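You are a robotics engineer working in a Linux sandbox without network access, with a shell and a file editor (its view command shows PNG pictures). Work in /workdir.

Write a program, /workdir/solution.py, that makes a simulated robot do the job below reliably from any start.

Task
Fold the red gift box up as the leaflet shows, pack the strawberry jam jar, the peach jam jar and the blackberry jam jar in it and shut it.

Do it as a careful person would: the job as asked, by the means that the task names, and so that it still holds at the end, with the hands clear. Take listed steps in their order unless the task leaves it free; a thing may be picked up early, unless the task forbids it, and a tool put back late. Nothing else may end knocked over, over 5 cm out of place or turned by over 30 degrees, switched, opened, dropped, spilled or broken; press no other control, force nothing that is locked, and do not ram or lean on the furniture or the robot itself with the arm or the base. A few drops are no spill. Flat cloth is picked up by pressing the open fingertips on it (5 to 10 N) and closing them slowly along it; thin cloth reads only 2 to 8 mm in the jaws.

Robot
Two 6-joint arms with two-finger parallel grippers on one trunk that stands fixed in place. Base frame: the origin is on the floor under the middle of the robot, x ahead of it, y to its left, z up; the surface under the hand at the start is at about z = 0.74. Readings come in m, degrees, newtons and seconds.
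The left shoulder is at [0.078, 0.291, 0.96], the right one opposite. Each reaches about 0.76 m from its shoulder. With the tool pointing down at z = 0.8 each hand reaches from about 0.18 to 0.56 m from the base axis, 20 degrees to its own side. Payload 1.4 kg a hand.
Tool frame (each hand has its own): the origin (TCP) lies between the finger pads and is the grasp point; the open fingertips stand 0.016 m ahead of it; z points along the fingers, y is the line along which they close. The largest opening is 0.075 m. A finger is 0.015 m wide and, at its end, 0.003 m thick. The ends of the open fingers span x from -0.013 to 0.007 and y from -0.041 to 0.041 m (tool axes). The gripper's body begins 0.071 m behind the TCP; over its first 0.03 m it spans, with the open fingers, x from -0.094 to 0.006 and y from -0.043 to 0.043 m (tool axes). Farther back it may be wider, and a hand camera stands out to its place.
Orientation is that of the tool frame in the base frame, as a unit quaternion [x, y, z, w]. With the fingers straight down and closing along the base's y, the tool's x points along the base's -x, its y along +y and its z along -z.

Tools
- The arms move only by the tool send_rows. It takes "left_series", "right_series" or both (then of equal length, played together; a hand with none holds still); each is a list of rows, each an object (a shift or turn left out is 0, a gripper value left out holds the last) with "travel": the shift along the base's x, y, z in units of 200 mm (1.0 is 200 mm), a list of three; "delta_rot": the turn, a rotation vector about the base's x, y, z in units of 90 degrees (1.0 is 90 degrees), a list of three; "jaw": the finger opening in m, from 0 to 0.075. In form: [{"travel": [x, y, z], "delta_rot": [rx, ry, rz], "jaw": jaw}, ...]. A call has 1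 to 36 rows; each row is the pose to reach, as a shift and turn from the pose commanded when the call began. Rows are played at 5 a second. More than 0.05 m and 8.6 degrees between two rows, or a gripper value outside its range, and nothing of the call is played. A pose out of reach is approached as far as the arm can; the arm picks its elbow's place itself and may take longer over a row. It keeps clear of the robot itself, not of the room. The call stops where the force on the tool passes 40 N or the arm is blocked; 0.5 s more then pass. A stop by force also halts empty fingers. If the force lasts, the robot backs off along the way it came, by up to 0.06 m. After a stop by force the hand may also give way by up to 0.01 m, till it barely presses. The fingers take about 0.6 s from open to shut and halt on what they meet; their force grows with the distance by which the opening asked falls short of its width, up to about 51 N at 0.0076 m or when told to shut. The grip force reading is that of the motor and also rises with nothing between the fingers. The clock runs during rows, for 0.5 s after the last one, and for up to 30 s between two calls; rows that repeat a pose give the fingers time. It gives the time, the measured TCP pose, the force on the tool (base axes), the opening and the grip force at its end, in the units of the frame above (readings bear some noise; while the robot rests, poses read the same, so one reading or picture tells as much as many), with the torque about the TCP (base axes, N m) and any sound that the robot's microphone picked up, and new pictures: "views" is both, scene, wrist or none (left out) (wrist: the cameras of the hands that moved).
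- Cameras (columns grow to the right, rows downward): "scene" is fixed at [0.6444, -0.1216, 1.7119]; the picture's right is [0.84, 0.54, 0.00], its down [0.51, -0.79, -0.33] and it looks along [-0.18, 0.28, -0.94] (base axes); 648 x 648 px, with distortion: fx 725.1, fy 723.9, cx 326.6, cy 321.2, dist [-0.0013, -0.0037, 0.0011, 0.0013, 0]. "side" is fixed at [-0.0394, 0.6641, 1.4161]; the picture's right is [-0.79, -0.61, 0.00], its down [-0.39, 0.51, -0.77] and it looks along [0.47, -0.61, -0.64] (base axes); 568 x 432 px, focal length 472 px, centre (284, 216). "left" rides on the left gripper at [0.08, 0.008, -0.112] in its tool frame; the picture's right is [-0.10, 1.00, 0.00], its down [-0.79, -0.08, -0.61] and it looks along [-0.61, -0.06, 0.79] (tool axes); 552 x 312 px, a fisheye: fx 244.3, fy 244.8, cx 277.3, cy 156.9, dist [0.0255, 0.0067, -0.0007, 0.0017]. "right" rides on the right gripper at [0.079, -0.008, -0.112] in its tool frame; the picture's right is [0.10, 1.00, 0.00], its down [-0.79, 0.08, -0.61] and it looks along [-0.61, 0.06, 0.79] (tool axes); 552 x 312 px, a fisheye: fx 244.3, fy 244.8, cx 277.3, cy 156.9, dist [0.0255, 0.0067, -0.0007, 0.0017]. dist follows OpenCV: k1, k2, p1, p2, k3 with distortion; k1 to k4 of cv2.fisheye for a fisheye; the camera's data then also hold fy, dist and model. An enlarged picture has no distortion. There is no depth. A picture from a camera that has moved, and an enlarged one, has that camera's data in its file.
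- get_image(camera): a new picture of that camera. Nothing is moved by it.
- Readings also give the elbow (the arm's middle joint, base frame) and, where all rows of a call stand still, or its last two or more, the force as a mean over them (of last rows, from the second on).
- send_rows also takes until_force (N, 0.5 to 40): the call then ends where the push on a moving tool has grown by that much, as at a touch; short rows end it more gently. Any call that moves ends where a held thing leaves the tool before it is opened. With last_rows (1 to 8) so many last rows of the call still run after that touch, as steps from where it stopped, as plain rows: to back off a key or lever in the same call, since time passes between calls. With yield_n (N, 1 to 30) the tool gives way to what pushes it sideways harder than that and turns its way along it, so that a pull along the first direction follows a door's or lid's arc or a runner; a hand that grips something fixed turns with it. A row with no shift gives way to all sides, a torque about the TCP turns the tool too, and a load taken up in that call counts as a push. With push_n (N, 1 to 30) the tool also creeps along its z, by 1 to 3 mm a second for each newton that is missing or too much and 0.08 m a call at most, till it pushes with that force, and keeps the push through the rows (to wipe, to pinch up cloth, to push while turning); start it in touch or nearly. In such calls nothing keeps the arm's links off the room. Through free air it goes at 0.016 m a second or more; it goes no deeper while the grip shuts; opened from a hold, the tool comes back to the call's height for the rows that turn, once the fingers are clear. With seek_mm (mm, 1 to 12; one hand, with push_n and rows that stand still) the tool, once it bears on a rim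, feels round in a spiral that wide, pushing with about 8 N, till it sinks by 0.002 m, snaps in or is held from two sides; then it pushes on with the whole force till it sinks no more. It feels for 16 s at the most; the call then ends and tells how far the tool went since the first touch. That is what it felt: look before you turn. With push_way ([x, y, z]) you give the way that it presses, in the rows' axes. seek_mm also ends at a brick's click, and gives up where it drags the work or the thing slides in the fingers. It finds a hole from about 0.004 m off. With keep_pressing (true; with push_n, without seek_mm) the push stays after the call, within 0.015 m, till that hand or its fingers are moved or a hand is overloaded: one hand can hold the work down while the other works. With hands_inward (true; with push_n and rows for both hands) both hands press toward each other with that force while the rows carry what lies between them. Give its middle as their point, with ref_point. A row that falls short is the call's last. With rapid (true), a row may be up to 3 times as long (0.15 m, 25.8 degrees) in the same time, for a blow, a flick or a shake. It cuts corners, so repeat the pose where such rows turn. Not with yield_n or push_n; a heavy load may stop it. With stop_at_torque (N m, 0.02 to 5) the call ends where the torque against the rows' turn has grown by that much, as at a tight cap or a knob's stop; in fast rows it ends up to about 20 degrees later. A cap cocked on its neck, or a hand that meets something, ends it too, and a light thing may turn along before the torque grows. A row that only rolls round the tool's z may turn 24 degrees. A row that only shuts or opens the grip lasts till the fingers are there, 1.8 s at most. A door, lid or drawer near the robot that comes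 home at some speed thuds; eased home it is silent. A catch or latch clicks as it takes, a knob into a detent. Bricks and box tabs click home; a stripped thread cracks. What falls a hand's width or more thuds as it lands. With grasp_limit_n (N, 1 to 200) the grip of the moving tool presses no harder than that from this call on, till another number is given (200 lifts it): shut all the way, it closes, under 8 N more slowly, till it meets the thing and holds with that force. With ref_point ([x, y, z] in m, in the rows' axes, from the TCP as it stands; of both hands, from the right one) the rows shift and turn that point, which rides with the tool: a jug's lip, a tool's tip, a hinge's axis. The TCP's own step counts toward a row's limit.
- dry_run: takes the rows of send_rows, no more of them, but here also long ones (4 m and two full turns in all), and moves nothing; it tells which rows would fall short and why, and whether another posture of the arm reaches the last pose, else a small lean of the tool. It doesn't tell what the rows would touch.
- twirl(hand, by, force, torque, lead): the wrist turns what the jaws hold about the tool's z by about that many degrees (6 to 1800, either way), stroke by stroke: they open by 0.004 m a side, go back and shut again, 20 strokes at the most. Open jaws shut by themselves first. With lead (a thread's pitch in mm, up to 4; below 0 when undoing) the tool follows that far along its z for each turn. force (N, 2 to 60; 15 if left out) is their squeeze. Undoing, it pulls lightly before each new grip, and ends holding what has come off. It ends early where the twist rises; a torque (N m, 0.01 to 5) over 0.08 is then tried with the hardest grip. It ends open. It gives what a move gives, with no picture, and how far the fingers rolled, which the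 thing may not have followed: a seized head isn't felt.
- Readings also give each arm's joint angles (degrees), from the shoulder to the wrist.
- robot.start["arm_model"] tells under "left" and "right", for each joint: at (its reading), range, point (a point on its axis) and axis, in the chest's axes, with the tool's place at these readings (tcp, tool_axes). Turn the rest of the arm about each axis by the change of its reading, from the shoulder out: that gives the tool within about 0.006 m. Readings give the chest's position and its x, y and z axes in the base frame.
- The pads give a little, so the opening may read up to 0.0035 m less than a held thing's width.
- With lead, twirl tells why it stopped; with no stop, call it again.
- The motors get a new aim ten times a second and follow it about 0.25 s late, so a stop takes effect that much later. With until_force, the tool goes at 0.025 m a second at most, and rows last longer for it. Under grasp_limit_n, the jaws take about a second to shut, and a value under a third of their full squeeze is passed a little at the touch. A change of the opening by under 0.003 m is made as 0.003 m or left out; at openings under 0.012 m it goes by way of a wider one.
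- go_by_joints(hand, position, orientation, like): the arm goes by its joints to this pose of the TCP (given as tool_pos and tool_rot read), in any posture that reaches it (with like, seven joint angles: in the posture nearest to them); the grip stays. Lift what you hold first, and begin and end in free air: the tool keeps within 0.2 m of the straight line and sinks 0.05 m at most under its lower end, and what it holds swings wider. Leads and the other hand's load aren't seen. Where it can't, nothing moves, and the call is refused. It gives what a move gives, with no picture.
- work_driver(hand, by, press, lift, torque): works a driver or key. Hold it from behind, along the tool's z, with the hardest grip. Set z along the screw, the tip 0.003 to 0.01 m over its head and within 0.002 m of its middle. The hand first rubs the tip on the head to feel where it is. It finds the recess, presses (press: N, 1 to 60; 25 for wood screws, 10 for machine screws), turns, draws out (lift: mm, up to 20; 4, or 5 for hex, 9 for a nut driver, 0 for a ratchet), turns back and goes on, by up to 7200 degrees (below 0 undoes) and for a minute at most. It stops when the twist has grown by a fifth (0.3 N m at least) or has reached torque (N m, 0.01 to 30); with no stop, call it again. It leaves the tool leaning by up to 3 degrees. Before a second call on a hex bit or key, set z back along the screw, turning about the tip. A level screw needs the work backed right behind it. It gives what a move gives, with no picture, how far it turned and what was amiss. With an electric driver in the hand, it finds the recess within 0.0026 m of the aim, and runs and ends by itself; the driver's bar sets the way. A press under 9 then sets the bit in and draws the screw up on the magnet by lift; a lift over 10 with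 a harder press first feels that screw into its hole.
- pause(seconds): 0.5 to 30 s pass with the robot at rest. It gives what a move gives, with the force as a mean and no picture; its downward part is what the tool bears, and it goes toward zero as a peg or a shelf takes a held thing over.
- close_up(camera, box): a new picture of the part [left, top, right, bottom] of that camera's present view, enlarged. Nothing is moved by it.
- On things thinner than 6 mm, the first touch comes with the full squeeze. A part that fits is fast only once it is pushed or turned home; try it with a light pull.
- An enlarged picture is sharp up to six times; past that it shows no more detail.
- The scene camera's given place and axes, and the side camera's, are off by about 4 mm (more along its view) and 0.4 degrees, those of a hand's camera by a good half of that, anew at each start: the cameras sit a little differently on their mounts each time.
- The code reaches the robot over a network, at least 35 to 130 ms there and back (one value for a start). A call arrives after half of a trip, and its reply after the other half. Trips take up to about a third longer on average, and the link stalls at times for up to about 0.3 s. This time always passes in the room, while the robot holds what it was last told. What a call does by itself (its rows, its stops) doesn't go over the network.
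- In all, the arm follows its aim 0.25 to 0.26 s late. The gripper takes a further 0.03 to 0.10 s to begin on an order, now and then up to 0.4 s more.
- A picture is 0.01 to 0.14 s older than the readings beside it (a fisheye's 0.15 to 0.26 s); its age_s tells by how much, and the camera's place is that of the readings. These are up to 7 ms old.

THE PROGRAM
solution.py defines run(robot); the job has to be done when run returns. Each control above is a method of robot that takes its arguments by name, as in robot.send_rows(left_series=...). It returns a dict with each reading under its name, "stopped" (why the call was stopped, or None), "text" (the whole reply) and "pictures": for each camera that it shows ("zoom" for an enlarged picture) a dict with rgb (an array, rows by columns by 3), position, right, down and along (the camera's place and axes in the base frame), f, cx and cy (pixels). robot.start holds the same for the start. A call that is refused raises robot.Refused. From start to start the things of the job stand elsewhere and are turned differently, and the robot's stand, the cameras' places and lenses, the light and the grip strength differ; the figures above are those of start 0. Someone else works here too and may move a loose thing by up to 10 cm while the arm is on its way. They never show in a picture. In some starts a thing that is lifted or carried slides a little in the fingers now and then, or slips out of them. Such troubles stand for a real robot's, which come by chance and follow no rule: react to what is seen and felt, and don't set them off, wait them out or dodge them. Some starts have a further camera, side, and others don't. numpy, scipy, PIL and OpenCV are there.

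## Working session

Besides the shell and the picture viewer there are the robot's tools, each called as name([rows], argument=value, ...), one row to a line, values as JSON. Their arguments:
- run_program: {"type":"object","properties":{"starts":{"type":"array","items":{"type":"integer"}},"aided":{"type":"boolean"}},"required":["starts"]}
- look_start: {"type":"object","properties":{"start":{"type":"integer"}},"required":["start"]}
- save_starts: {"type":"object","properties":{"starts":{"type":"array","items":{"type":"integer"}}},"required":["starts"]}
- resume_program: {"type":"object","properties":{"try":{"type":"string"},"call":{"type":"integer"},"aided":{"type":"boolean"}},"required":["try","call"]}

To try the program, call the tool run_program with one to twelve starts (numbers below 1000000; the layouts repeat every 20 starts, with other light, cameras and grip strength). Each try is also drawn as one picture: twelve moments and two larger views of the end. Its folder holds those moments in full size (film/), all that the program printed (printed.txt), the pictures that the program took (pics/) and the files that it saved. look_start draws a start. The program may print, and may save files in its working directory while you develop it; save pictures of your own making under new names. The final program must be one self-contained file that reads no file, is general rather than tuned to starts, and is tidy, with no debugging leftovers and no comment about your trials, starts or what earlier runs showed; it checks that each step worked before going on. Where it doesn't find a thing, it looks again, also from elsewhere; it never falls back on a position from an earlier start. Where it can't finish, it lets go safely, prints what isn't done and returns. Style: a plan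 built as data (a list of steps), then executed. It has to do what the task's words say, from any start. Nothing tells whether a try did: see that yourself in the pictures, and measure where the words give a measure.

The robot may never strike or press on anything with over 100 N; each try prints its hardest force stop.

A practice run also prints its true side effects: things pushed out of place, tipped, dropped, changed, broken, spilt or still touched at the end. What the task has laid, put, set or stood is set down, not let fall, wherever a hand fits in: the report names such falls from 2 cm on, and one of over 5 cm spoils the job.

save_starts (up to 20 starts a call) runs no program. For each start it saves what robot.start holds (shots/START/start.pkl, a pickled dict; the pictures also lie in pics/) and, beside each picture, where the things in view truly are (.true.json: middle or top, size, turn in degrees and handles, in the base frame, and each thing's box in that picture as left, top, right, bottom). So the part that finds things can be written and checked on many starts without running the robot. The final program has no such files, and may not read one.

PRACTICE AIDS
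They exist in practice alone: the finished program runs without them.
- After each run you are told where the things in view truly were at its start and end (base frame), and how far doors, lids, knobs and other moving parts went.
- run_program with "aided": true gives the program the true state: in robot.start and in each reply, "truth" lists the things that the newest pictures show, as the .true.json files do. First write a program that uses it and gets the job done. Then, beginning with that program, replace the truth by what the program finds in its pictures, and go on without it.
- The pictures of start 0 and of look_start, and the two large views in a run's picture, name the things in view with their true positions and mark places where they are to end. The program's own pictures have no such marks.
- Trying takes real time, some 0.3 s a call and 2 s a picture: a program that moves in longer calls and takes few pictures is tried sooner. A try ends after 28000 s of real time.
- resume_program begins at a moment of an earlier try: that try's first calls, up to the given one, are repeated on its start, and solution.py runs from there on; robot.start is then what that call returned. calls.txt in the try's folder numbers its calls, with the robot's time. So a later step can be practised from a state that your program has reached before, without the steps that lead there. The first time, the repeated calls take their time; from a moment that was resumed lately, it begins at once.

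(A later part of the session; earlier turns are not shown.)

run_program(starts=[226], aided=true)

```text
start 226: the program ran to its end; ended at 133 s after 76 calls; force stops 0; side effects: none; picture: runs/101_start226/film.png
truly, at the start (base frame, m): red gift box middle [0.411, 0.182, 0.741], turned -36.0 degrees; strawberry jam jar middle [0.396, -0.1, 0.761], turned -83.0 degrees; red gift box inside top [0.413, 0.186, 0.743], turned -36.0 degrees; peach jam jar middle [0.47, -0.092, 0.761], turned -83.0 degrees; blackberry jam jar middle [0.545, -0.083, 0.761], turned -83.0 degrees; red gift box left outer wall middle [0.314, 0.254, 0.741], turned to -0.0 degrees (shut 90.0, open 0.0); red gift box left front ear middle [0.28, 0.187, 0.741], turned to -0.0 degrees (shut 90.0, open 0.0); red gift box left wall top middle [0.288, 0.273, 0.741], turned to -0.0 degrees (shut 90.0, open 0.0); red gift box front wall middle [0.366, 0.122, 0.741], turned to 0.0 degrees (shut 90.0, open 0.0); red gift box left back ear middle [0.368, 0.306, 0.741], turned to 0.0 degrees (shut 90.0, open 0.0); red gift box left inner wall middle [0.263, 0.292, 0.741], turned to -0.0 degrees (shut 90.0, open 0.0); red gift box back wall middle [0.456, 0.243, 0.741], turned to -0.0 degrees (shut 90.0, open 0.0); red gift box left lid wing middle [0.419, 0.362, 0.741], turned to 0.0 degrees (shut 90.0, open 0.0); red gift box lid middle [0.5, 0.303, 0.741], turned to -0.0 degrees (shut 90.0, open 0.0); red gift box right front ear middle [0.453, 0.059, 0.741], turned to -0.0 degrees (shut 90.0, open 0.0); red gift box right outer wall middle [0.507, 0.111, 0.741], turned to -0.0 degrees (shut 90.0, open 0.0)
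truly, at the end (base frame, m): red gift box middle [0.411, 0.182, 0.741], turned -36.0 degrees; strawberry jam jar middle [0.396, -0.1, 0.761], turned -83.0 degrees; red gift box inside top [0.413, 0.186, 0.743], turned -36.0 degrees; peach jam jar middle [0.47, -0.092, 0.761], turned -83.0 degrees; blackberry jam jar middle [0.545, -0.083, 0.761], turned -83.0 degrees; red gift box left inner wall middle [0.263, 0.292, 0.741], turned to -0.0 degrees (shut 90.0, open 0.0); red gift box left lid wing middle [0.419, 0.362, 0.741], turned to 0.0 degrees (shut 90.0, open 0.0); red gift box left back ear middle [0.368, 0.306, 0.741], turned to 0.0 degrees (shut 90.0, open 0.0); red gift box left wall top middle [0.288, 0.273, 0.741], turned to -0.0 degrees (shut 90.0, open 0.0); red gift box left outer wall middle [0.314, 0.254, 0.741], turned to -0.0 degrees (shut 90.0, open 0.0); red gift box left front ear middle [0.28, 0.187, 0.741], turned to -0.0 degrees (shut 90.0, open 0.0); red gift box tuck flap middle [0.541, 0.359, 0.741], turned to -0.0 degrees (shut 90.0, open 0.0); red gift box lid middle [0.5, 0.303, 0.741], turned to -0.0 degrees (shut 90.0, open 0.0)
truly, parts that move: red gift box left outer wall turns from 90 (shut) to 0 (open) degrees: -0 at the start, -0 to -0 on the way, -0 at the end; red gift box left front ear turns from 90 (shut) to 0 (open) degrees: -0 at the start, -0 to -0 on the way, -0 at the end; red gift box left wall top turns from 90 (shut) to 0 (open) degrees: -0 at the start, -0 to -0 on the way, -0 at the end; red gift box front wall turns from 90 (shut) to 0 (open) degrees: 0 at the start, 0 to 0 on the way, 0 at the end; red gift box left back ear turns from 90 (shut) to 0 (open) degrees: 0 at the start, 0 to 0 on the way, 0 at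 the end; red gift box left inner wall turns from 90 (shut) to 0 (open) degrees: -0 at the start, -0 to -0 on the way, -0 at the end; red gift box back wall turns from 90 (shut) to 0 (open) degrees: -0 at the start, -0 to -0 on the way, -0 at the end; red gift box left lid wing turns from 90 (shut) to 0 (open) degrees: 0 at the start, 0 to 0 on the way, 0 at the end
```

```bash
cd /workdir; cut -c1-130 runs/101_start226/log.txt | head -40
```

```text
## 0 find the blank and the jars False
2 4s action/survey
   LID strawberry 550 radial None
7 11s views_all_round/travel l(-146,41,254) e(-0,-2,0) g74.9
   LID strawberry 550 radial None
   LID strawberry 550 fisheye None
10 15s views_all_round/travel l(54,-133,229) e(2,0,-1) g74.9
   LID strawberry 550 radial None
   LID strawberry 550 fisheye [-19.9  24.5   0.5]
   LID strawberry 45 None None
14 21s views_all_round/travel l(-370,176,224) e(-2,-2,1) g74.9
   LID strawberry 550 radial None
   LID strawberry 550 fisheye None
17 27s views_all_round/travel r(207,-440,253) e(-3,2,-1) g74.9
   LID strawberry 550 radial [1.6 0.5 0.5]
   LID strawberry 45 None [ 1.1 -1.   0.5]
   LID peach 550 radial None
21 33s views_all_round/travel l(-146,42,253) e(-1,-2,-1) g74.9
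   LID peach 550 radial None
   LID peach 550 fisheye None
24 37s views_all_round/travel l(55,-134,231) e(2,-1,0) g74.9
   LID peach 550 radial [2.6 0.8 0.5]
   LID peach 45 None [1.1 0.3 0.5]
   LID blackberry 550 radial None
28 40s views_all_round/travel l(-146,45,254) e(-1,2,1) g74.9
   LID blackberry 550 radial None
   LID blackberry 550 fisheye None
31 44s views_all_round/travel l(53,-134,229) e(0,-1,-1) g74.9
   LID blackberry 550 radial None
   LID blackberry 550 fisheye [-23.9  28.2   0.5]
   LID blackberry 45 None [ 1.1 -2.3  0.5]
36 50s park/travel l(-370,176,225) e(-2,-2,1) g74.9
37 55s park/travel r(272,-693,224) e(1,-1,-0) g74.9
## 0 calibrate the right arm [422. 179. -36.]
## 0 calibrate the left arm [422. 180. -36.]
MARK  74 132.8
```

```bash
cd /workdir; cat src/[a-y]_*.py > solution.py; python3 -m pyflakes solution.py 2>/dev/null; python3 -c "import solution"; wc solution.py; head -30 solution.py; rm -rf /tmp/src102; cp -r src /tmp/src102
```

```text
  2309  14381 111802 solution.py
"""Fold the red gift box, pack the three jam jars in it and shut it.

Lengths are in mm, angles in degrees, forces in N.  Poses are 4 x 4 matrices.
The box frame has x along the box (to its right), y toward the lid and z up
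from the table.  An end of the box is -1 (left) or +1 (right).
"""
from collections import Counter, namedtuple
from contextlib import suppress
from functools import lru_cache
from itertools import product

import cv2
import numpy as np
from numpy.linalg import inv, norm
from scipy.sparse.csgraph import dijkstra
from scipy.spatial import cKDTree
from scipy.spatial.distance import cdist
from scipy.spatial.transform import Rotation

TABLE = 740.0
X, Y, Z = np.eye(3)
HANDS = ('left', 'right')
OTHER = {'left': 'right', 'right': 'left'}


class Trouble(Exception):
    """A step did not go as planned; it may be tried again."""


class Cramped(Trouble):
```

run_program(starts=[300,301,302,303,304,305,306,307,308,309,310,311])

```text
start 300: the program ran to its end; ended at 1083 s after 575 calls; force stops 0; side effects: none; picture: runs/102_start300/film.png
truly, at the start (base frame, m): red gift box middle [0.411, 0.134, 0.741], turned -24.0 degrees; strawberry jam jar middle [0.351, -0.158, 0.761], turned -77.0 degrees; red gift box inside top [0.413, 0.138, 0.743], turned -24.0 degrees; peach jam jar middle [0.424, -0.141, 0.761], turned -77.0 degrees; blackberry jam jar middle [0.497, -0.125, 0.761], turned -77.0 degrees; red gift box left front ear middle [0.283, 0.111, 0.741], turned to -0.0 degrees (shut 90.0, open 0.0); red gift box front wall middle [0.38, 0.066, 0.741], turned to 0.0 degrees (shut 90.0, open 0.0); red gift box left outer wall middle [0.301, 0.183, 0.741], turned to -0.0 degrees (shut 90.0, open 0.0); red gift box left wall top middle [0.272, 0.197, 0.741], turned to -0.0 degrees (shut 90.0, open 0.0); tasting jar tray middle [0.424, -0.141, 0.746], turned -77.0 degrees; red gift box left inner wall middle [0.243, 0.21, 0.741],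 turned to -0.0 degrees (shut 90.0, open 0.0); red gift box left back ear middle [0.343, 0.246, 0.741], turned to 0.0 degrees (shut 90.0, open 0.0); red gift box back wall middle [0.442, 0.203, 0.741], turned to -0.0 degrees (shut 90.0, open 0.0); red gift box right front ear middle [0.479, 0.023, 0.741], turned to -0.0 degrees (shut 90.0, open 0.0); red gift box right outer wall middle [0.52, 0.085, 0.741], turned to -0.0 degrees (shut 90.0, open 0.0); red gift box left lid wing middle [0.381, 0.311, 0.741], turned to 0.0 degrees (shut 90.0, open 0.0)
truly, at the end (base frame, m): red gift box middle [0.424, 0.148, 0.741], turned -81.0 degrees; strawberry jam jar middle [0.433, 0.105, 0.76], turned -25.0 degrees; red gift box inside top [0.427, 0.149, 0.743], turned -81.0 degrees; peach jam jar middle [0.423, 0.153, 0.76], turned -24.0 degrees; blackberry jam jar middle [0.414, 0.204, 0.76], turned -24.0 degrees; red gift box left lid wing middle [0.436, 0.231, 0.844], turned to 90.2 degrees (shut 90.0, open 0.0); red gift box left wall top middle [0.409, 0.235, 0.8], turned to 81.5 degrees (shut 90.0, open 0.0); red gift box left front ear middle [0.383, 0.23, 0.769], turned to 89.4 degrees (shut 90.0, open 0.0); red gift box left outer wall middle [0.409, 0.238, 0.771], turned to 89.6 degrees (shut 90.0, open 0.0); red gift box left inner wall middle [0.41, 0.231, 0.772], turned to 97.8 degrees (shut 90.0, open 0.0); red gift box left back ear middle [0.436, 0.239, 0.769], turned to 89.4 degrees (shut 90.0, open 0.0)
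truly, parts that move: red gift box left front ear turns from 90 (shut) to 0 (open) degrees: -0 at the start, -35.6 to 172 on the way, 89.4 at the end; red gift box front wall turns from 90 (shut) to 0 (open) degrees: 0 at the start, -0.1 to 152 on the way, 89.8 at the end; red gift box left outer wall turns from 90 (shut) to 0 (open) degrees: -0 at the start, -0.2 to 90.5 on the way, 89.6 at the end; red gift box left wall top turns from 90 (shut) to 0 (open) degrees: -0 at the start, -1.4 to 98.5 on the way, 81.5 at the end; red gift box left inner wall turns from 90 (shut) to 0 (open) degrees: -0 at the start, -0 to 107 on the way, 97.8 at the end; red gift box left back ear turns from 90 (shut) to 0 (open) degrees: 0 at the start, -1.1 to 169.2 on the way, 89.4 at the end; red gift box back wall turns from 90 (shut) to 0 (open) degrees: -0 at the start, -0 to 138.9 on the way, 89.1 at the end; red gift box right front ear turns from 90 (shut) to 0 (open) degrees: -0 at the start, -35.6 to 172 on the way, 89.4 at the end
Could not tuck the lid in: something is in the way of the lid.
Could not tuck the lid in: something is in the way of the lid.
Could not tuck the lid in: something is in the way of the lid.
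Could not tuck the lid in: something is in the way of the lid.
Could not tuck the lid in: the box is not as it was left.
Not done: tuck the lid in; press the lid home; take the hands away and check the box.

start 301: the program ran to its end; ended at 1138 s after 599 calls; force stops 0; side effects: none; picture: runs/102_start301/film.png
truly, at the start (base frame, m): red gift box middle [0.367, 0.307, 0.741], turned -71.0 degrees; strawberry jam jar middle [0.284, -0.089, 0.761], turned -83.0 degrees; red gift box inside top [0.371, 0.308, 0.743], turned -71.0 degrees; peach jam jar middle [0.358, -0.079, 0.761], turned -83.0 degrees; blackberry jam jar middle [0.432, -0.069, 0.761], turned -83.0 degrees; red gift box front wall middle [0.296, 0.282, 0.741], turned to 0.0 degrees (shut 90.0, open 0.0); red gift box right front ear middle [0.333, 0.181, 0.741], turned to -0.0 degrees (shut 90.0, open 0.0); red gift box left front ear middle [0.261, 0.383, 0.741], turned to -0.0 degrees (shut 90.0, open 0.0); red gift box right outer wall middle [0.407, 0.194, 0.741], turned to -0.0 degrees (shut 90.0, open 0.0); red gift box left outer wall middle [0.327, 0.42, 0.741], turned to -0.0 degrees (shut 90.0, open 0.0); red gift box back wall middle [0.438, 0.332, 0.741], turned to -0.0 degrees (shut 90.0, open 0.0); red gift box right wall top middle [0.418, 0.163, 0.741], turned to -0.0 degrees (shut 90.0, open 0.0); red gift box left wall top middle [0.316, 0.45, 0.741], turned to -0.0 degrees (shut 90.0, open 0.0); red gift box right back ear middle [0.473, 0.23, 0.741], turned to 0.0 degrees (shut 90.0, open 0.0); red gift box right inner wall middle [0.428, 0.134, 0.741], turned to -0.0 degrees (shut 90.0, open 0.0); red gift box left back ear middle [0.401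, 0.433, 0.741], turned to 0.0 degrees (shut 90.0, open 0.0)
truly, at the end (base frame, m): red gift box middle [0.429, 0.114, 0.741], turned -79.0 degrees; strawberry jam jar middle [0.441, 0.062, 0.76], turned -46.0 degrees; red gift box inside top [0.433, 0.115, 0.743], turned -79.0 degrees; peach jam jar middle [0.434, 0.114, 0.76], turned -27.0 degrees; blackberry jam jar middle [0.421, 0.162, 0.76], turned -56.0 degrees; red gift box left lid wing middle [0.44, 0.197, 0.844], turned to 90.2 degrees (shut 90.0, open 0.0); red gift box left wall top middle [0.412, 0.2, 0.8], turned to 81.8 degrees (shut 90.0, open 0.0); red gift box left front ear middle [0.387, 0.195, 0.769], turned to 89.4 degrees (shut 90.0, open 0.0); red gift box left outer wall middle [0.412, 0.203, 0.771], turned to 89.6 degrees (shut 90.0, open 0.0); red gift box left inner wall middle [0.413, 0.196, 0.772], turned to 97.4 degrees (shut 90.0, open 0.0); red gift box left back ear middle [0.439, 0.205, 0.769], turned to 89.4 degrees (shut 90.0, open 0.0)
truly, parts that move: red gift box front wall turns from 90 (shut) to 0 (open) degrees: 0 at the start, 0 to 151.3 on the way, 90.2 at the end; red gift box right front ear turns from 90 (shut) to 0 (open) degrees: -0 at the start, -33.4 to 172 on the way, 89.4 at the end; red gift box left front ear turns from 90 (shut) to 0 (open) degrees: -0 at the start, -33.4 to 172 on the way, 89.4 at the end; red gift box right outer wall turns from 90 (shut) to 0 (open) degrees: -0 at the start, -0.2 to 90.6 on the way, 89.6 at the end; red gift box left outer wall turns from 90 (shut) to 0 (open) degrees: -0 at the start, -0.2 to 90.5 on the way, 89.6 at the end; red gift box back wall turns from 90 (shut) to 0 (open) degrees: -0 at the start, -0.1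 to 138.9 on the way, 89.6 at the end; red gift box right wall top turns from 90 (shut) to 0 (open) degrees: -0 at the start, -2 to 99.2 on the way, 81.6 at the end; red gift box left wall top turns from 90 (shut) to 0 (open) degrees: -0 at the start, -2.1 to 96.6 on the way, 81.8 at the end
Could not tuck the lid in: something is in the way of the lid.
Could not tuck the lid in: out of the right arm's reach.
Could not tuck the lid in: something is in the way of the lid.
Could not tuck the lid in: something is in the way of the lid.
Could not tuck the lid in: out of the right arm's reach.
Not done: tuck the lid in; press the lid home; take the hands away and check the box.

start 302: the program ran to its end; ended at 1107 s after 603 calls; force stops 0; side effects: none; picture: runs/102_start302/film.png
truly, at the start (base frame, m): red gift box middle [0.44, 0.172, 0.741], turned -67.0 degrees; strawberry jam jar middle [0.418, -0.182, 0.761], turned -86.0 degrees; red gift box inside top [0.444, 0.174, 0.743], turned -67.0 degrees; peach jam jar middle [0.493, -0.178, 0.761], turned -86.0 degrees; blackberry jam jar middle [0.568, -0.173, 0.761], turned -86.0 degrees; red gift box front wall middle [0.371, 0.143, 0.741], turned to 0.0 degrees (shut 90.0, open 0.0); red gift box left front ear middle [0.33, 0.243, 0.741], turned to -0.0 degrees (shut 90.0, open 0.0); tasting jar tray middle [0.493, -0.178, 0.746], turned -86.0 degrees; red gift box right front ear middle [0.414, 0.045, 0.741], turned to -0.0 degrees (shut 90.0, open 0.0); red gift box left outer wall middle [0.393, 0.283, 0.741], turned to -0.0 degrees (shut 90.0, open 0.0); red gift box left wall top middle [0.381, 0.313, 0.741], turned to -0.0 degrees (shut 90.0, open 0.0); red gift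 box right outer wall middle [0.487, 0.062, 0.741], turned to -0.0 degrees (shut 90.0, open 0.0); red gift box left inner wall middle [0.368, 0.342, 0.741], turned to -0.0 degrees (shut 90.0, open 0.0); red gift box back wall middle [0.51, 0.202, 0.741], turned to -0.0 degrees (shut 90.0, open 0.0); red gift box right wall top middle [0.5, 0.032, 0.741], turned to -0.0 degrees (shut 90.0, open 0.0); red gift box left back ear middle [0.466, 0.3, 0.741], turned to 0.0 degrees (shut 90.0, open 0.0)
truly, at the end (base frame, m): red gift box middle [0.435, 0.151, 0.741], turned -81.0 degrees; strawberry jam jar middle [0.44, 0.103, 0.76], turned -35.0 degrees; red gift box inside top [0.439, 0.152, 0.743], turned -81.0 degrees; peach jam jar middle [0.433, 0.154, 0.76], turned -24.0 degrees; blackberry jam jar middle [0.421, 0.201, 0.76], turned -30.0 degrees; red gift box left lid wing middle [0.446, 0.234, 0.843], turned to 88.9 degrees (shut 90.0, open 0.0); red gift box left wall top middle [0.421, 0.238, 0.8], turned to 81.6 degrees (shut 90.0, open 0.0); red gift box left front ear middle [0.395, 0.233, 0.769], turned to 89.4 degrees (shut 90.0, open 0.0); red gift box left outer wall middle [0.42, 0.241, 0.771], turned to 89.6 degrees (shut 90.0, open 0.0); red gift box left inner wall middle [0.421, 0.234, 0.772], turned to 97.6 degrees (shut 90.0, open 0.0); red gift box left back ear middle [0.447, 0.242, 0.769], turned to 89.4 degrees (shut 90.0, open 0.0)
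truly, parts that move: red gift box front wall turns from 90 (shut) to 0 (open) degrees: 0 at the start, -0.1 to 151.4 on the way, 89.5 at the end; red gift box left front ear turns from 90 (shut) to 0 (open) degrees: -0 at the start, -34.3 to 172 on the way, 89.4 at the end; red gift box right front ear turns from 90 (shut) to 0 (open) degrees: -0 at the start, -34.3 to 172 on the way, 89.4 at the end; red gift box left outer wall turns from 90 (shut) to 0 (open) degrees: -0 at the start, -0.5 to 90.7 on the way, 89.6 at the end; red gift box left wall top turns from 90 (shut) to 0 (open) degrees: -0 at the start, -2 to 97.1 on the way, 81.6 at the end; red gift box right outer wall turns from 90 (shut) to 0 (open) degrees: -0 at the start, -0.1 to 90.5 on the way, 89.6 at the end; red gift box left inner wall turns from 90 (shut) to 0 (open) degrees: -0 at the start, -0 to 111.1 on the way, 97.6 at the end; red gift box back wall turns from 90 (shut) to 0 (open) degrees: -0 at the start, -0.1 to 138.8 on the way, 89 at the end
Could not tuck the lid in: something is in the way of the lid.
Could not tuck the lid in: something is in the way of the lid.
Could not tuck the lid in: something is in the way of the lid.
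Could not tuck the lid in: something is in the way of the lid.
Could not tuck the lid in: something is in the way of the lid.
Not done: tuck the lid in; press the lid home; take the hands away and check the box.

start 303: the program ran to its end; ended at 975 s after 491 calls; force stops 0; side effects: none; picture: runs/102_start303/film.png
truly, at the start (base frame, m): red gift box middle [0.404, 0.246, 0.741], turned -96.0 degrees; strawberry jam jar middle [0.33, -0.213, 0.761], turned -90.0 degrees; red gift box inside top [0.408, 0.246, 0.743], turned -96.0 degrees; peach jam jar middle [0.405, -0.214, 0.761], turned -90.0 degrees; blackberry jam jar middle [0.48, -0.215, 0.761], turned -90.0 degrees; red gift box right front ear middle [0.319, 0.147, 0.741], turned to -0.0 degrees (shut 90.0, open 0.0); tasting jar tray middle [0.405, -0.214, 0.746], turned -90.0 degrees; red gift box right outer wall middle [0.391, 0.127, 0.741], turned to -0.0 degrees (shut 90.0, open 0.0); red gift box right wall top middle [0.387, 0.095, 0.741], turned to -0.0 degrees (shut 90.0, open 0.0); red gift box right inner wall middle [0.384, 0.064, 0.741], turned to -0.0 degrees (shut 90.0, open 0.0); red gift box front wall middle [0.329, 0.254, 0.741], turned to 0.0 degrees (shut 90.0, open 0.0); red gift box right back ear middle [0.466, 0.131, 0.741], turned to 0.0 degrees (shut 90.0, open 0.0); red gift box back wall middle [0.479, 0.238, 0.741], turned to -0.0 degrees (shut 90.0, open 0.0); red gift box right lid wing middle [0.541, 0.13, 0.741], turned to 0.0 degrees (shut 90.0, open 0.0); red gift box left front ear middle [0.342, 0.361, 0.741], turned to -0.0 degrees (shut 90.0, open 0.0); red gift box left outer wall middle [0.417, 0.366, 0.741], turned to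 -0.0 degrees (shut 90.0, open 0.0)
truly, at the end (base frame, m): red gift box middle [0.407, 0.144, 0.741], turned -79.0 degrees; strawberry jam jar middle [0.414, 0.095, 0.76], turned -39.0 degrees; red gift box inside top [0.411, 0.145, 0.743], turned -79.0 degrees; peach jam jar middle [0.408, 0.141, 0.76], turned -34.0 degrees; blackberry jam jar middle [0.397, 0.19, 0.76], turned -34.0 degrees; red gift box left wall top middle [0.391, 0.23, 0.8], turned to 79.1 degrees (shut 90.0, open 0.0); red gift box left front ear middle [0.364, 0.225, 0.769], turned to 89.4 degrees (shut 90.0, open 0.0); red gift box left outer wall middle [0.39, 0.234, 0.771], turned to 89.6 degrees (shut 90.0, open 0.0); red gift box left inner wall middle [0.391, 0.227, 0.773], turned to 100.0 degrees (shut 90.0, open 0.0); red gift box left lid wing middle [0.394, 0.222, 0.777], turned to 91.4 degrees (shut 90.0, open 0.0); red gift box left back ear middle [0.416, 0.235, 0.768], turned to 89.4 degrees (shut 90.0, open 0.0); tasting jar tray middle [0.405, -0.214, 0.746], turned -90.0 degrees
truly, parts that move: red gift box right front ear turns from 90 (shut) to 0 (open) degrees: -0 at the start, -38.1 to 172 on the way, 89.4 at the end; red gift box right outer wall turns from 90 (shut) to 0 (open) degrees: -0 at the start, -0.2 to 90.6 on the way, 89.6 at the end; red gift box right wall top turns from 90 (shut) to 0 (open) degrees: -0 at the start, -2.6 to 99.7 on the way, 80.8 at the end; red gift box right inner wall turns from 90 (shut) to 0 (open) degrees: -0 at the start, -0 to 118.7 on the way, 98.4 at the end; red gift box front wall turns from 90 (shut) to 0 (open) degrees: 0 at the start, -0.1 to 152.4 on the way, 89.1 at the end; red gift box right back ear turns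 from 90 (shut) to 0 (open) degrees: 0 at the start, -5.2 to 164.8 on the way, 89.4 at the end; red gift box back wall turns from 90 (shut) to 0 (open) degrees: -0 at the start, -0.2 to 138.8 on the way, 91.3 at the end; red gift box right lid wing turns from 90 (shut) to 0 (open) degrees: 0 at the start, -1 to 172 on the way, 90.1 at the end
The box is folded, packed and shut.

start 304: the program ran to its end; ended at 1208 s after 635 calls; force stops 0; side effects: none; picture: runs/102_start304/film.png
truly, at the start (base frame, m): red gift box middle [0.374, 0.302, 0.741], turned -106.0 degrees; strawberry jam jar middle [0.367, -0.11, 0.761], turned -78.0 degrees; red gift box inside top [0.378, 0.301, 0.743], turned -106.0 degrees; peach jam jar middle [0.44, -0.095, 0.761], turned -78.0 degrees; blackberry jam jar middle [0.514, -0.08, 0.761], turned -78.0 degrees; red gift box right front ear middle [0.274, 0.218, 0.741], turned to -0.0 degrees (shut 90.0, open 0.0); red gift box right outer wall middle [0.342, 0.186, 0.741], turned to -0.0 degrees (shut 90.0, open 0.0); red gift box front wall middle [0.301, 0.322, 0.741], turned to 0.0 degrees (shut 90.0, open 0.0); red gift box right wall top middle [0.333, 0.155, 0.741], turned to -0.0 degrees (shut 90.0, open 0.0); red gift box right inner wall middle [0.324, 0.125, 0.741], turned to -0.0 degrees (shut 90.0, open 0.0); red gift box right back ear middle [0.416, 0.178, 0.741], turned to 0.0 degrees (shut 90.0, open 0.0); red gift box back wall middle [0.447, 0.281, 0.741], turned to -0.0 degrees (shut 90.0, open 0.0); red gift box left front ear middle [0.331, 0.425, 0.741], turned to -0.0 degrees (shut 90.0, open 0.0); red gift box left outer wall middle [0.406, 0.417, 0.741], turned to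 -0.0 degrees (shut 90.0, open 0.0); red gift box right lid wing middle [0.49, 0.165, 0.741], turned to 0.0 degrees (shut 90.0, open 0.0); red gift box lid middle [0.518, 0.262, 0.741], turned to -0.0 degrees (shut 90.0, open 0.0)
truly, at the end (base frame, m): red gift box middle [0.42, 0.166, 0.741], turned -82.0 degrees; strawberry jam jar middle [0.428, 0.111, 0.76], turned -30.0 degrees; red gift box inside top [0.424, 0.167, 0.743], turned -82.0 degrees; peach jam jar middle [0.425, 0.17, 0.76], turned -70.0 degrees; blackberry jam jar middle [0.419, 0.224, 0.76], turned -25.0 degrees; red gift box left lid wing middle [0.422, 0.247, 0.837], turned to 89.8 degrees (shut 90.0, open 0.0); red gift box left wall top middle [0.407, 0.253, 0.8], turned to 83.3 degrees (shut 90.0, open 0.0); red gift box left front ear middle [0.381, 0.249, 0.769], turned to 89.4 degrees (shut 90.0, open 0.0); red gift box left outer wall middle [0.407, 0.256, 0.771], turned to 89.6 degrees (shut 90.0, open 0.0); red gift box left inner wall middle [0.408, 0.249, 0.772], turned to 96.0 degrees (shut 90.0, open 0.0); red gift box left back ear middle [0.433, 0.257, 0.769], turned to 89.4 degrees (shut 90.0, open 0.0); red gift box tuck flap middle [0.417, 0.166, 0.884], turned to 81.2 degrees (shut 90.0, open 0.0)
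truly, parts that move: red gift box right front ear turns from 90 (shut) to 0 (open) degrees: -0 at the start, -38 to 172 on the way, 89.4 at the end; red gift box right outer wall turns from 90 (shut) to 0 (open) degrees: -0 at the start, -0.1 to 90.6 on the way, 89.5 at the end; red gift box front wall turns from 90 (shut) to 0 (open) degrees: 0 at the start, 0 to 153.1 on the way, 89.5 at the end; red gift box right wall top turns from 90 (shut) to 0 (open) degrees: -0 at the start, -1.5 to 99.2 on the way, 86.3 at the end; red gift box right inner wall turns from 90 (shut) to 0 (open) degrees: -0 at the start, -0 to 110.9 on the way, 93 at the end; red gift box right back ear turns from 90 (shut) to 0 (open) degrees: 0 at the start, -5.2 to 164.5 on the way, 89.4 at the end; red gift box back wall turns from 90 (shut) to 0 (open) degrees: -0 at the start, -0.1 to 138.8 on the way, 91.1 at the end; red gift box left front ear turns from 90 (shut) to 0 (open) degrees: -0 at the start, -38 to 172 on the way, 89.4 at the end
Could not tuck the lid in: something is in the way of the lid.
Could not tuck the lid in: something is in the way of the lid.
Could not tuck the lid in: something is in the way of the lid.
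Could not tuck the lid in: out of the right arm's reach.
Could not tuck the lid in: something is in the way of the lid.
Not done: tuck the lid in; press the lid home; take the hands away and check the box.

start 305: the program ran to its end; ended at 1116 s after 610 calls; force stops 0; side effects: none; picture: runs/102_start305/film.png
truly, at the start (base frame, m): red gift box middle [0.366, 0.132, 0.741], turned -64.0 degrees; strawberry jam jar middle [0.297, -0.133, 0.761], turned -98.0 degrees; red gift box inside top [0.37, 0.133, 0.743], turned -64.0 degrees; peach jam jar middle [0.371, -0.143, 0.761], turned -98.0 degrees; blackberry jam jar middle [0.445, -0.153, 0.761], turned -98.0 degrees; red gift box front wall middle [0.298, 0.099, 0.741], turned to 0.0 degrees (shut 90.0, open 0.0); red gift box left front ear middle [0.253, 0.197, 0.741], turned to -0.0 degrees (shut 90.0, open 0.0); tasting jar tray middle [0.371, -0.143, 0.746], turned -98.0 degrees; red gift box left outer wall middle [0.314, 0.24, 0.741], turned to -0.0 degrees (shut 90.0, open 0.0); red gift box left wall top middle [0.3, 0.269, 0.741], turned to -0.0 degrees (shut 90.0, open 0.0); red gift box back wall middle [0.434, 0.164, 0.741], turned to -0.0 degrees (shut 90.0, open 0.0); red gift box left back ear middle [0.386, 0.261, 0.741], turned to 0.0 degrees (shut 90.0, open 0.0); red gift box left inner wall middle [0.287, 0.297, 0.741], turned to -0.0 degrees (shut 90.0, open 0.0); red gift box right front ear middle [0.346, 0.003, 0.741], turned to -0.0 degrees (shut 90.0, open 0.0); red gift box right outer wall middle [0.418, 0.023, 0.741], turned to -0.0 degrees (shut 90.0, open 0.0); red gift box right inner wall middle [0.446, -0.034, 0.741], turned to -0.0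 degrees (shut 90.0, open 0.0)
truly, at the end (base frame, m): red gift box middle [0.422, 0.142, 0.741], turned -88.0 degrees; strawberry jam jar middle [0.426, 0.091, 0.76], turned -52.0 degrees; red gift box inside top [0.426, 0.142, 0.743], turned -88.0 degrees; peach jam jar middle [0.424, 0.144, 0.76], turned -51.0 degrees; blackberry jam jar middle [0.422, 0.193, 0.76], turned -51.0 degrees; red gift box left lid wing middle [0.441, 0.222, 0.843], turned to 89.4 degrees (shut 90.0, open 0.0); red gift box left wall top middle [0.419, 0.229, 0.8], turned to 81.3 degrees (shut 90.0, open 0.0); red gift box left front ear middle [0.392, 0.228, 0.769], turned to 89.4 degrees (shut 90.0, open 0.0); red gift box left outer wall middle [0.419, 0.233, 0.771], turned to 89.6 degrees (shut 90.0, open 0.0); red gift box left inner wall middle [0.419, 0.225, 0.772], turned to 97.9 degrees (shut 90.0, open 0.0); red gift box left back ear middle [0.445, 0.23, 0.769], turned to 89.4 degrees (shut 90.0, open 0.0)
truly, parts that move: red gift box front wall turns from 90 (shut) to 0 (open) degrees: 0 at the start, 0 to 152.2 on the way, 90 at the end; red gift box left front ear turns from 90 (shut) to 0 (open) degrees: -0 at the start, -37.6 to 172 on the way, 89.4 at the end; red gift box left outer wall turns from 90 (shut) to 0 (open) degrees: -0 at the start, -0.2 to 90.7 on the way, 89.6 at the end; red gift box left wall top turns from 90 (shut) to 0 (open) degrees: -0 at the start, -1.4 to 97.8 on the way, 81.3 at the end; red gift box back wall turns from 90 (shut) to 0 (open) degrees: -0 at the start, -0.1 to 138.4 on the way, 91.1 at the end; red gift box left back ear turns from 90 (shut) to 0 (open) degrees: 0 at the start, -1 to 166.1 on the way, 89.4 at the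 end; red gift box left inner wall turns from 90 (shut) to 0 (open) degrees: -0 at the start, -0 to 113.3 on the way, 97.9 at the end; red gift box right front ear turns from 90 (shut) to 0 (open) degrees: -0 at the start, -37.6 to 172 on the way, 89.4 at the end
Could not tuck the lid in: something is in the way of the lid.
Could not tuck the lid in: something is in the way of the lid.
Could not tuck the lid in: something is in the way of the lid.
Could not tuck the lid in: something is in the way of the lid.
Could not tuck the lid in: something is in the way of the lid.
Not done: tuck the lid in; press the lid home; take the hands away and check the box.

start 306: the program ran to its end; ended at 1099 s after 583 calls; force stops 0; side effects: none; picture: runs/102_start306/film.png
truly, at the start (base frame, m): red gift box middle [0.411, 0.182, 0.741], turned -36.0 degrees; strawberry jam jar middle [0.396, -0.1, 0.761], turned -83.0 degrees; red gift box inside top [0.413, 0.186, 0.743], turned -36.0 degrees; peach jam jar middle [0.47, -0.092, 0.761], turned -83.0 degrees; blackberry jam jar middle [0.545, -0.083, 0.761], turned -83.0 degrees; red gift box front wall middle [0.366, 0.122, 0.741], turned to 0.0 degrees (shut 90.0, open 0.0); red gift box left front ear middle [0.28, 0.187, 0.741], turned to -0.0 degrees (shut 90.0, open 0.0); red gift box left outer wall middle [0.314, 0.254, 0.741], turned to -0.0 degrees (shut 90.0, open 0.0); red gift box left wall top middle [0.288, 0.273, 0.741], turned to -0.0 degrees (shut 90.0, open 0.0); red gift box left back ear middle [0.368, 0.306, 0.741], turned to 0.0 degrees (shut 90.0, open 0.0); red gift box back wall middle [0.456, 0.243, 0.741], turned to -0.0 degrees (shut 90.0, open 0.0); red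 gift box left inner wall middle [0.263, 0.292, 0.741], turned to -0.0 degrees (shut 90.0, open 0.0); red gift box right front ear middle [0.453, 0.059, 0.741], turned to -0.0 degrees (shut 90.0, open 0.0); red gift box right outer wall middle [0.507, 0.111, 0.741], turned to -0.0 degrees (shut 90.0, open 0.0); red gift box left lid wing middle [0.419, 0.362, 0.741], turned to 0.0 degrees (shut 90.0, open 0.0); red gift box right back ear middle [0.541, 0.178, 0.741], turned to 0.0 degrees (shut 90.0, open 0.0)
truly, at the end (base frame, m): red gift box middle [0.404, 0.13, 0.741], turned -87.0 degrees; strawberry jam jar middle [0.414, 0.083, 0.76], turned -34.0 degrees; red gift box inside top [0.408, 0.13, 0.743], turned -87.0 degrees; peach jam jar middle [0.411, 0.132, 0.76], turned -19.0 degrees; blackberry jam jar middle [0.405, 0.179, 0.76], turned -34.0 degrees; red gift box left lid wing middle [0.422, 0.21, 0.843], turned to 89.4 degrees (shut 90.0, open 0.0); red gift box left wall top middle [0.399, 0.217, 0.8], turned to 81.7 degrees (shut 90.0, open 0.0); red gift box left front ear middle [0.372, 0.215, 0.769], turned to 89.4 degrees (shut 90.0, open 0.0); red gift box left outer wall middle [0.399, 0.22, 0.771], turned to 89.6 degrees (shut 90.0, open 0.0); red gift box left inner wall middle [0.399, 0.213, 0.772], turned to 97.5 degrees (shut 90.0, open 0.0); red gift box left back ear middle [0.425, 0.219, 0.769], turned to 89.4 degrees (shut 90.0, open 0.0)
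truly, parts that move: red gift box front wall turns from 90 (shut) to 0 (open) degrees: 0 at the start, 0 to 152.5 on the way, 89.9 at the end; red gift box left front ear turns from 90 (shut) to 0 (open) degrees: -0 at the start, -38.8 to 172 on the way, 89.4 at the end; red gift box left outer wall turns from 90 (shut) to 0 (open) degrees: -0 at the start, -0.2 to 90.7 on the way, 89.6 at the end; red gift box left wall top turns from 90 (shut) to 0 (open) degrees: -0 at the start, -1.7 to 97.5 on the way, 81.7 at the end; red gift box left back ear turns from 90 (shut) to 0 (open) degrees: 0 at the start, -1.2 to 166.2 on the way, 89.4 at the end; red gift box back wall turns from 90 (shut) to 0 (open) degrees: -0 at the start, -0.1 to 138 on the way, 91.1 at the end; red gift box left inner wall turns from 90 (shut) to 0 (open) degrees: -0 at the start, -0 to 111.7 on the way, 97.5 at the end; red gift box right front ear turns from 90 (shut) to 0 (open) degrees: -0 at the start, -38.8 to 172 on the way, 89.4 at the end
Could not tuck the lid in: something is in the way of the lid.
Could not tuck the lid in: something is in the way of the lid.
Could not tuck the lid in: something is in the way of the lid.
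Could not tuck the lid in: something is in the way of the lid.
Could not tuck the lid in: something is in the way of the lid.
Not done: tuck the lid in; press the lid home; take the hands away and check the box.

start 307: the program ran to its end; ended at 1176 s after 619 calls; force stops 0; side effects: none; picture: runs/102_start307/film.png
truly, at the start (base frame, m): red gift box middle [0.313, 0.168, 0.741], turned -142.0 degrees; strawberry jam jar middle [0.318, -0.261, 0.761], turned -91.0 degrees; red gift box inside top [0.315, 0.165, 0.743], turned -142.0 degrees; peach jam jar middle [0.393, -0.263, 0.761], turned -91.0 degrees; blackberry jam jar middle [0.468, -0.264, 0.761], turned -91.0 degrees; red gift box right back ear middle [0.273, 0.044, 0.741], turned to 0.0 degrees (shut 90.0, open 0.0); red gift box right outer wall middle [0.218, 0.095, 0.741], turned to -0.0 degrees (shut 90.0, open 0.0); tasting jar tray middle [0.393, -0.263, 0.746], turned -91.0 degrees; red gift box right wall top middle [0.192, 0.075, 0.741], turned to -0.0 degrees (shut 90.0, open 0.0); red gift box right inner wall middle [0.168, 0.056, 0.741], turned to -0.0 degrees (shut 90.0, open 0.0); red gift box back wall middle [0.359, 0.108, 0.741], turned to -0.0 degrees (shut 90.0, open 0.0); red gift box right front ear middle [0.183, 0.161, 0.741], turned to -0.0 degrees (shut 90.0, open 0.0); red gift box right lid wing middle [0.325, -0.011, 0.741], turned to 0.0 degrees (shut 90.0, open 0.0); red gift box front wall middle [0.267, 0.227, 0.741], turned to 0.0 degrees (shut 90.0, open 0.0); red gift box lid middle [0.404, 0.05, 0.741], turned to -0.0 degrees (shut 90.0, open 0.0); red gift box tuck flap middle [0.447, -0.006, 0.741], turned to -0.0 degrees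 (shut 90.0, open 0.0)
truly, at the end (base frame, m): red gift box middle [0.432, 0.114, 0.741], turned -86.0 degrees; strawberry jam jar middle [0.437, 0.067, 0.76], turned -54.0 degrees; red gift box inside top [0.436, 0.115, 0.743], turned -86.0 degrees; peach jam jar middle [0.431, 0.115, 0.76], turned -50.0 degrees; blackberry jam jar middle [0.426, 0.166, 0.76], turned -41.0 degrees; tasting jar tray middle [0.393, -0.263, 0.746], turned -91.0 degrees; washing basket middle [0.6, -0.51, 0.79], turned -90.0 degrees; green t-shirt middle [0.603, -0.501, 0.776], its own corners (two of the hem, then the upper outer ends) [[0.524, -0.505, 0.745], [0.596, -0.497, 0.745], [0.652, -0.599, 0.745], [0.548, -0.424, 0.745]], the middle of its top edge [0.687, -0.524, 0.749], 20% lying open; red gift box left lid wing middle [0.446, 0.195, 0.842], turned to 89.8 degrees (shut 90.0, open 0.0); red gift box left wall top middle [0.425, 0.202, 0.8], turned to 81.1 degrees (shut 90.0, open 0.0); red gift box left front ear middle [0.399, 0.2, 0.769], turned to 89.4 degrees (shut 90.0, open 0.0); red gift box left outer wall middle [0.425, 0.205, 0.771], turned to 89.6 degrees (shut 90.0, open 0.0); red gift box left inner wall middle [0.425, 0.198, 0.772], turned to 98.1 degrees (shut 90.0, open 0.0)
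truly, parts that move: red gift box right back ear turns from 90 (shut) to 0 (open) degrees: 0 at the start, -5.2 to 165.2 on the way, 89.4 at the end; red gift box right outer wall turns from 90 (shut) to 0 (open) degrees: -0 at the start, -0.2 to 90.6 on the way, 89.6 at the end; red gift box right wall top turns from 90 (shut) to 0 (open) degrees: -0 at the start, -1.4 to 98.9 on the way, 82.3 at the end; red gift box right inner wall turns from 90 (shut) to 0 (open) degrees: -0 at the start, -0 to 110.8 on the way, 96.9 at the end; red gift box back wall turns from 90 (shut) to 0 (open) degrees: -0 at the start, -0.1 to 138.8 on the way, 91.2 at the end; red gift box right front ear turns from 90 (shut) to 0 (open) degrees: -0 at the start, -38.8 to 172 on the way, 89.4 at the end; red gift box right lid wing turns from 90 (shut) to 0 (open) degrees: 0 at the start, 0 to 172 on the way, 81.8 at the end; red gift box front wall turns from 90 (shut) to 0 (open) degrees: 0 at the start, -0.1 to 152.5 on the way, 89.7 at the end
Could not tuck the lid in: something is in the way of the lid.
Could not tuck the lid in: something is in the way of the lid.
Could not tuck the lid in: something is in the way of the lid.
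Could not tuck the lid in: out of the right arm's reach.
Could not tuck the lid in: something is in the way of the lid.
Not done: tuck the lid in; press the lid home; take the hands away and check the box.

start 308: the program ran to its end; ended at 1020 s after 517 calls; force stops 0; side effects: none; picture: runs/102_start308/film.png
truly, at the start (base frame, m): red gift box middle [0.329, 0.253, 0.741], turned -86.0 degrees; strawberry jam jar middle [0.373, -0.076, 0.761], turned -91.0 degrees; red gift box inside top [0.333, 0.254, 0.743], turned -86.0 degrees; peach jam jar middle [0.448, -0.078, 0.761], turned -91.0 degrees; blackberry jam jar middle [0.523, -0.079, 0.761], turned -91.0 degrees; red gift box back wall middle [0.404, 0.259, 0.741], turned to -0.0 degrees (shut 90.0, open 0.0); red gift box left back ear middle [0.395, 0.366, 0.741], turned to 0.0 degrees (shut 90.0, open 0.0); red gift box lid middle [0.478, 0.264, 0.741], turned to -0.0 degrees (shut 90.0, open 0.0); red gift box left outer wall middle [0.32, 0.373, 0.741], turned to -0.0 degrees (shut 90.0, open 0.0); red gift box right back ear middle [0.41, 0.151, 0.741], turned to 0.0 degrees (shut 90.0, open 0.0); red gift box front wall middle [0.254, 0.248, 0.741], turned to 0.0 degrees (shut 90.0, open 0.0); red gift box left lid wing middle [0.47, 0.364, 0.741], turned to 0.0 degrees (shut 90.0, open 0.0); red gift box right outer wall middle [0.337, 0.134, 0.741], turned to -0.0 degrees (shut 90.0, open 0.0); red gift box left wall top middle [0.318, 0.405, 0.741], turned to -0.0 degrees (shut 90.0, open 0.0); red gift box right lid wing middle [0.484, 0.164, 0.741], turned to 0.0 degrees (shut 90.0, open 0.0); red gift box left front ear middle [0.247, 0.356, 0.741],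 turned to -0.0 degrees (shut 90.0, open 0.0)
truly, at the end (base frame, m): red gift box middle [0.397, 0.151, 0.741], turned -73.0 degrees; strawberry jam jar middle [0.409, 0.105, 0.76], turned -32.0 degrees; red gift box inside top [0.401, 0.152, 0.743], turned -73.0 degrees; peach jam jar middle [0.397, 0.152, 0.76], turned -89.0 degrees; blackberry jam jar middle [0.38, 0.201, 0.76], turned -28.0 degrees; red gift box left wall top middle [0.372, 0.235, 0.8], turned to 80.2 degrees (shut 90.0, open 0.0); red gift box left outer wall middle [0.371, 0.238, 0.771], turned to 89.6 degrees (shut 90.0, open 0.0); red gift box left front ear middle [0.346, 0.227, 0.769], turned to 89.4 degrees (shut 90.0, open 0.0); red gift box left inner wall middle [0.373, 0.231, 0.772], turned to 99.0 degrees (shut 90.0, open 0.0); red gift box left lid wing middle [0.375, 0.228, 0.777], turned to 90.1 degrees (shut 90.0, open 0.0); red gift box left back ear middle [0.396, 0.242, 0.768], turned to 89.4 degrees (shut 90.0, open 0.0)
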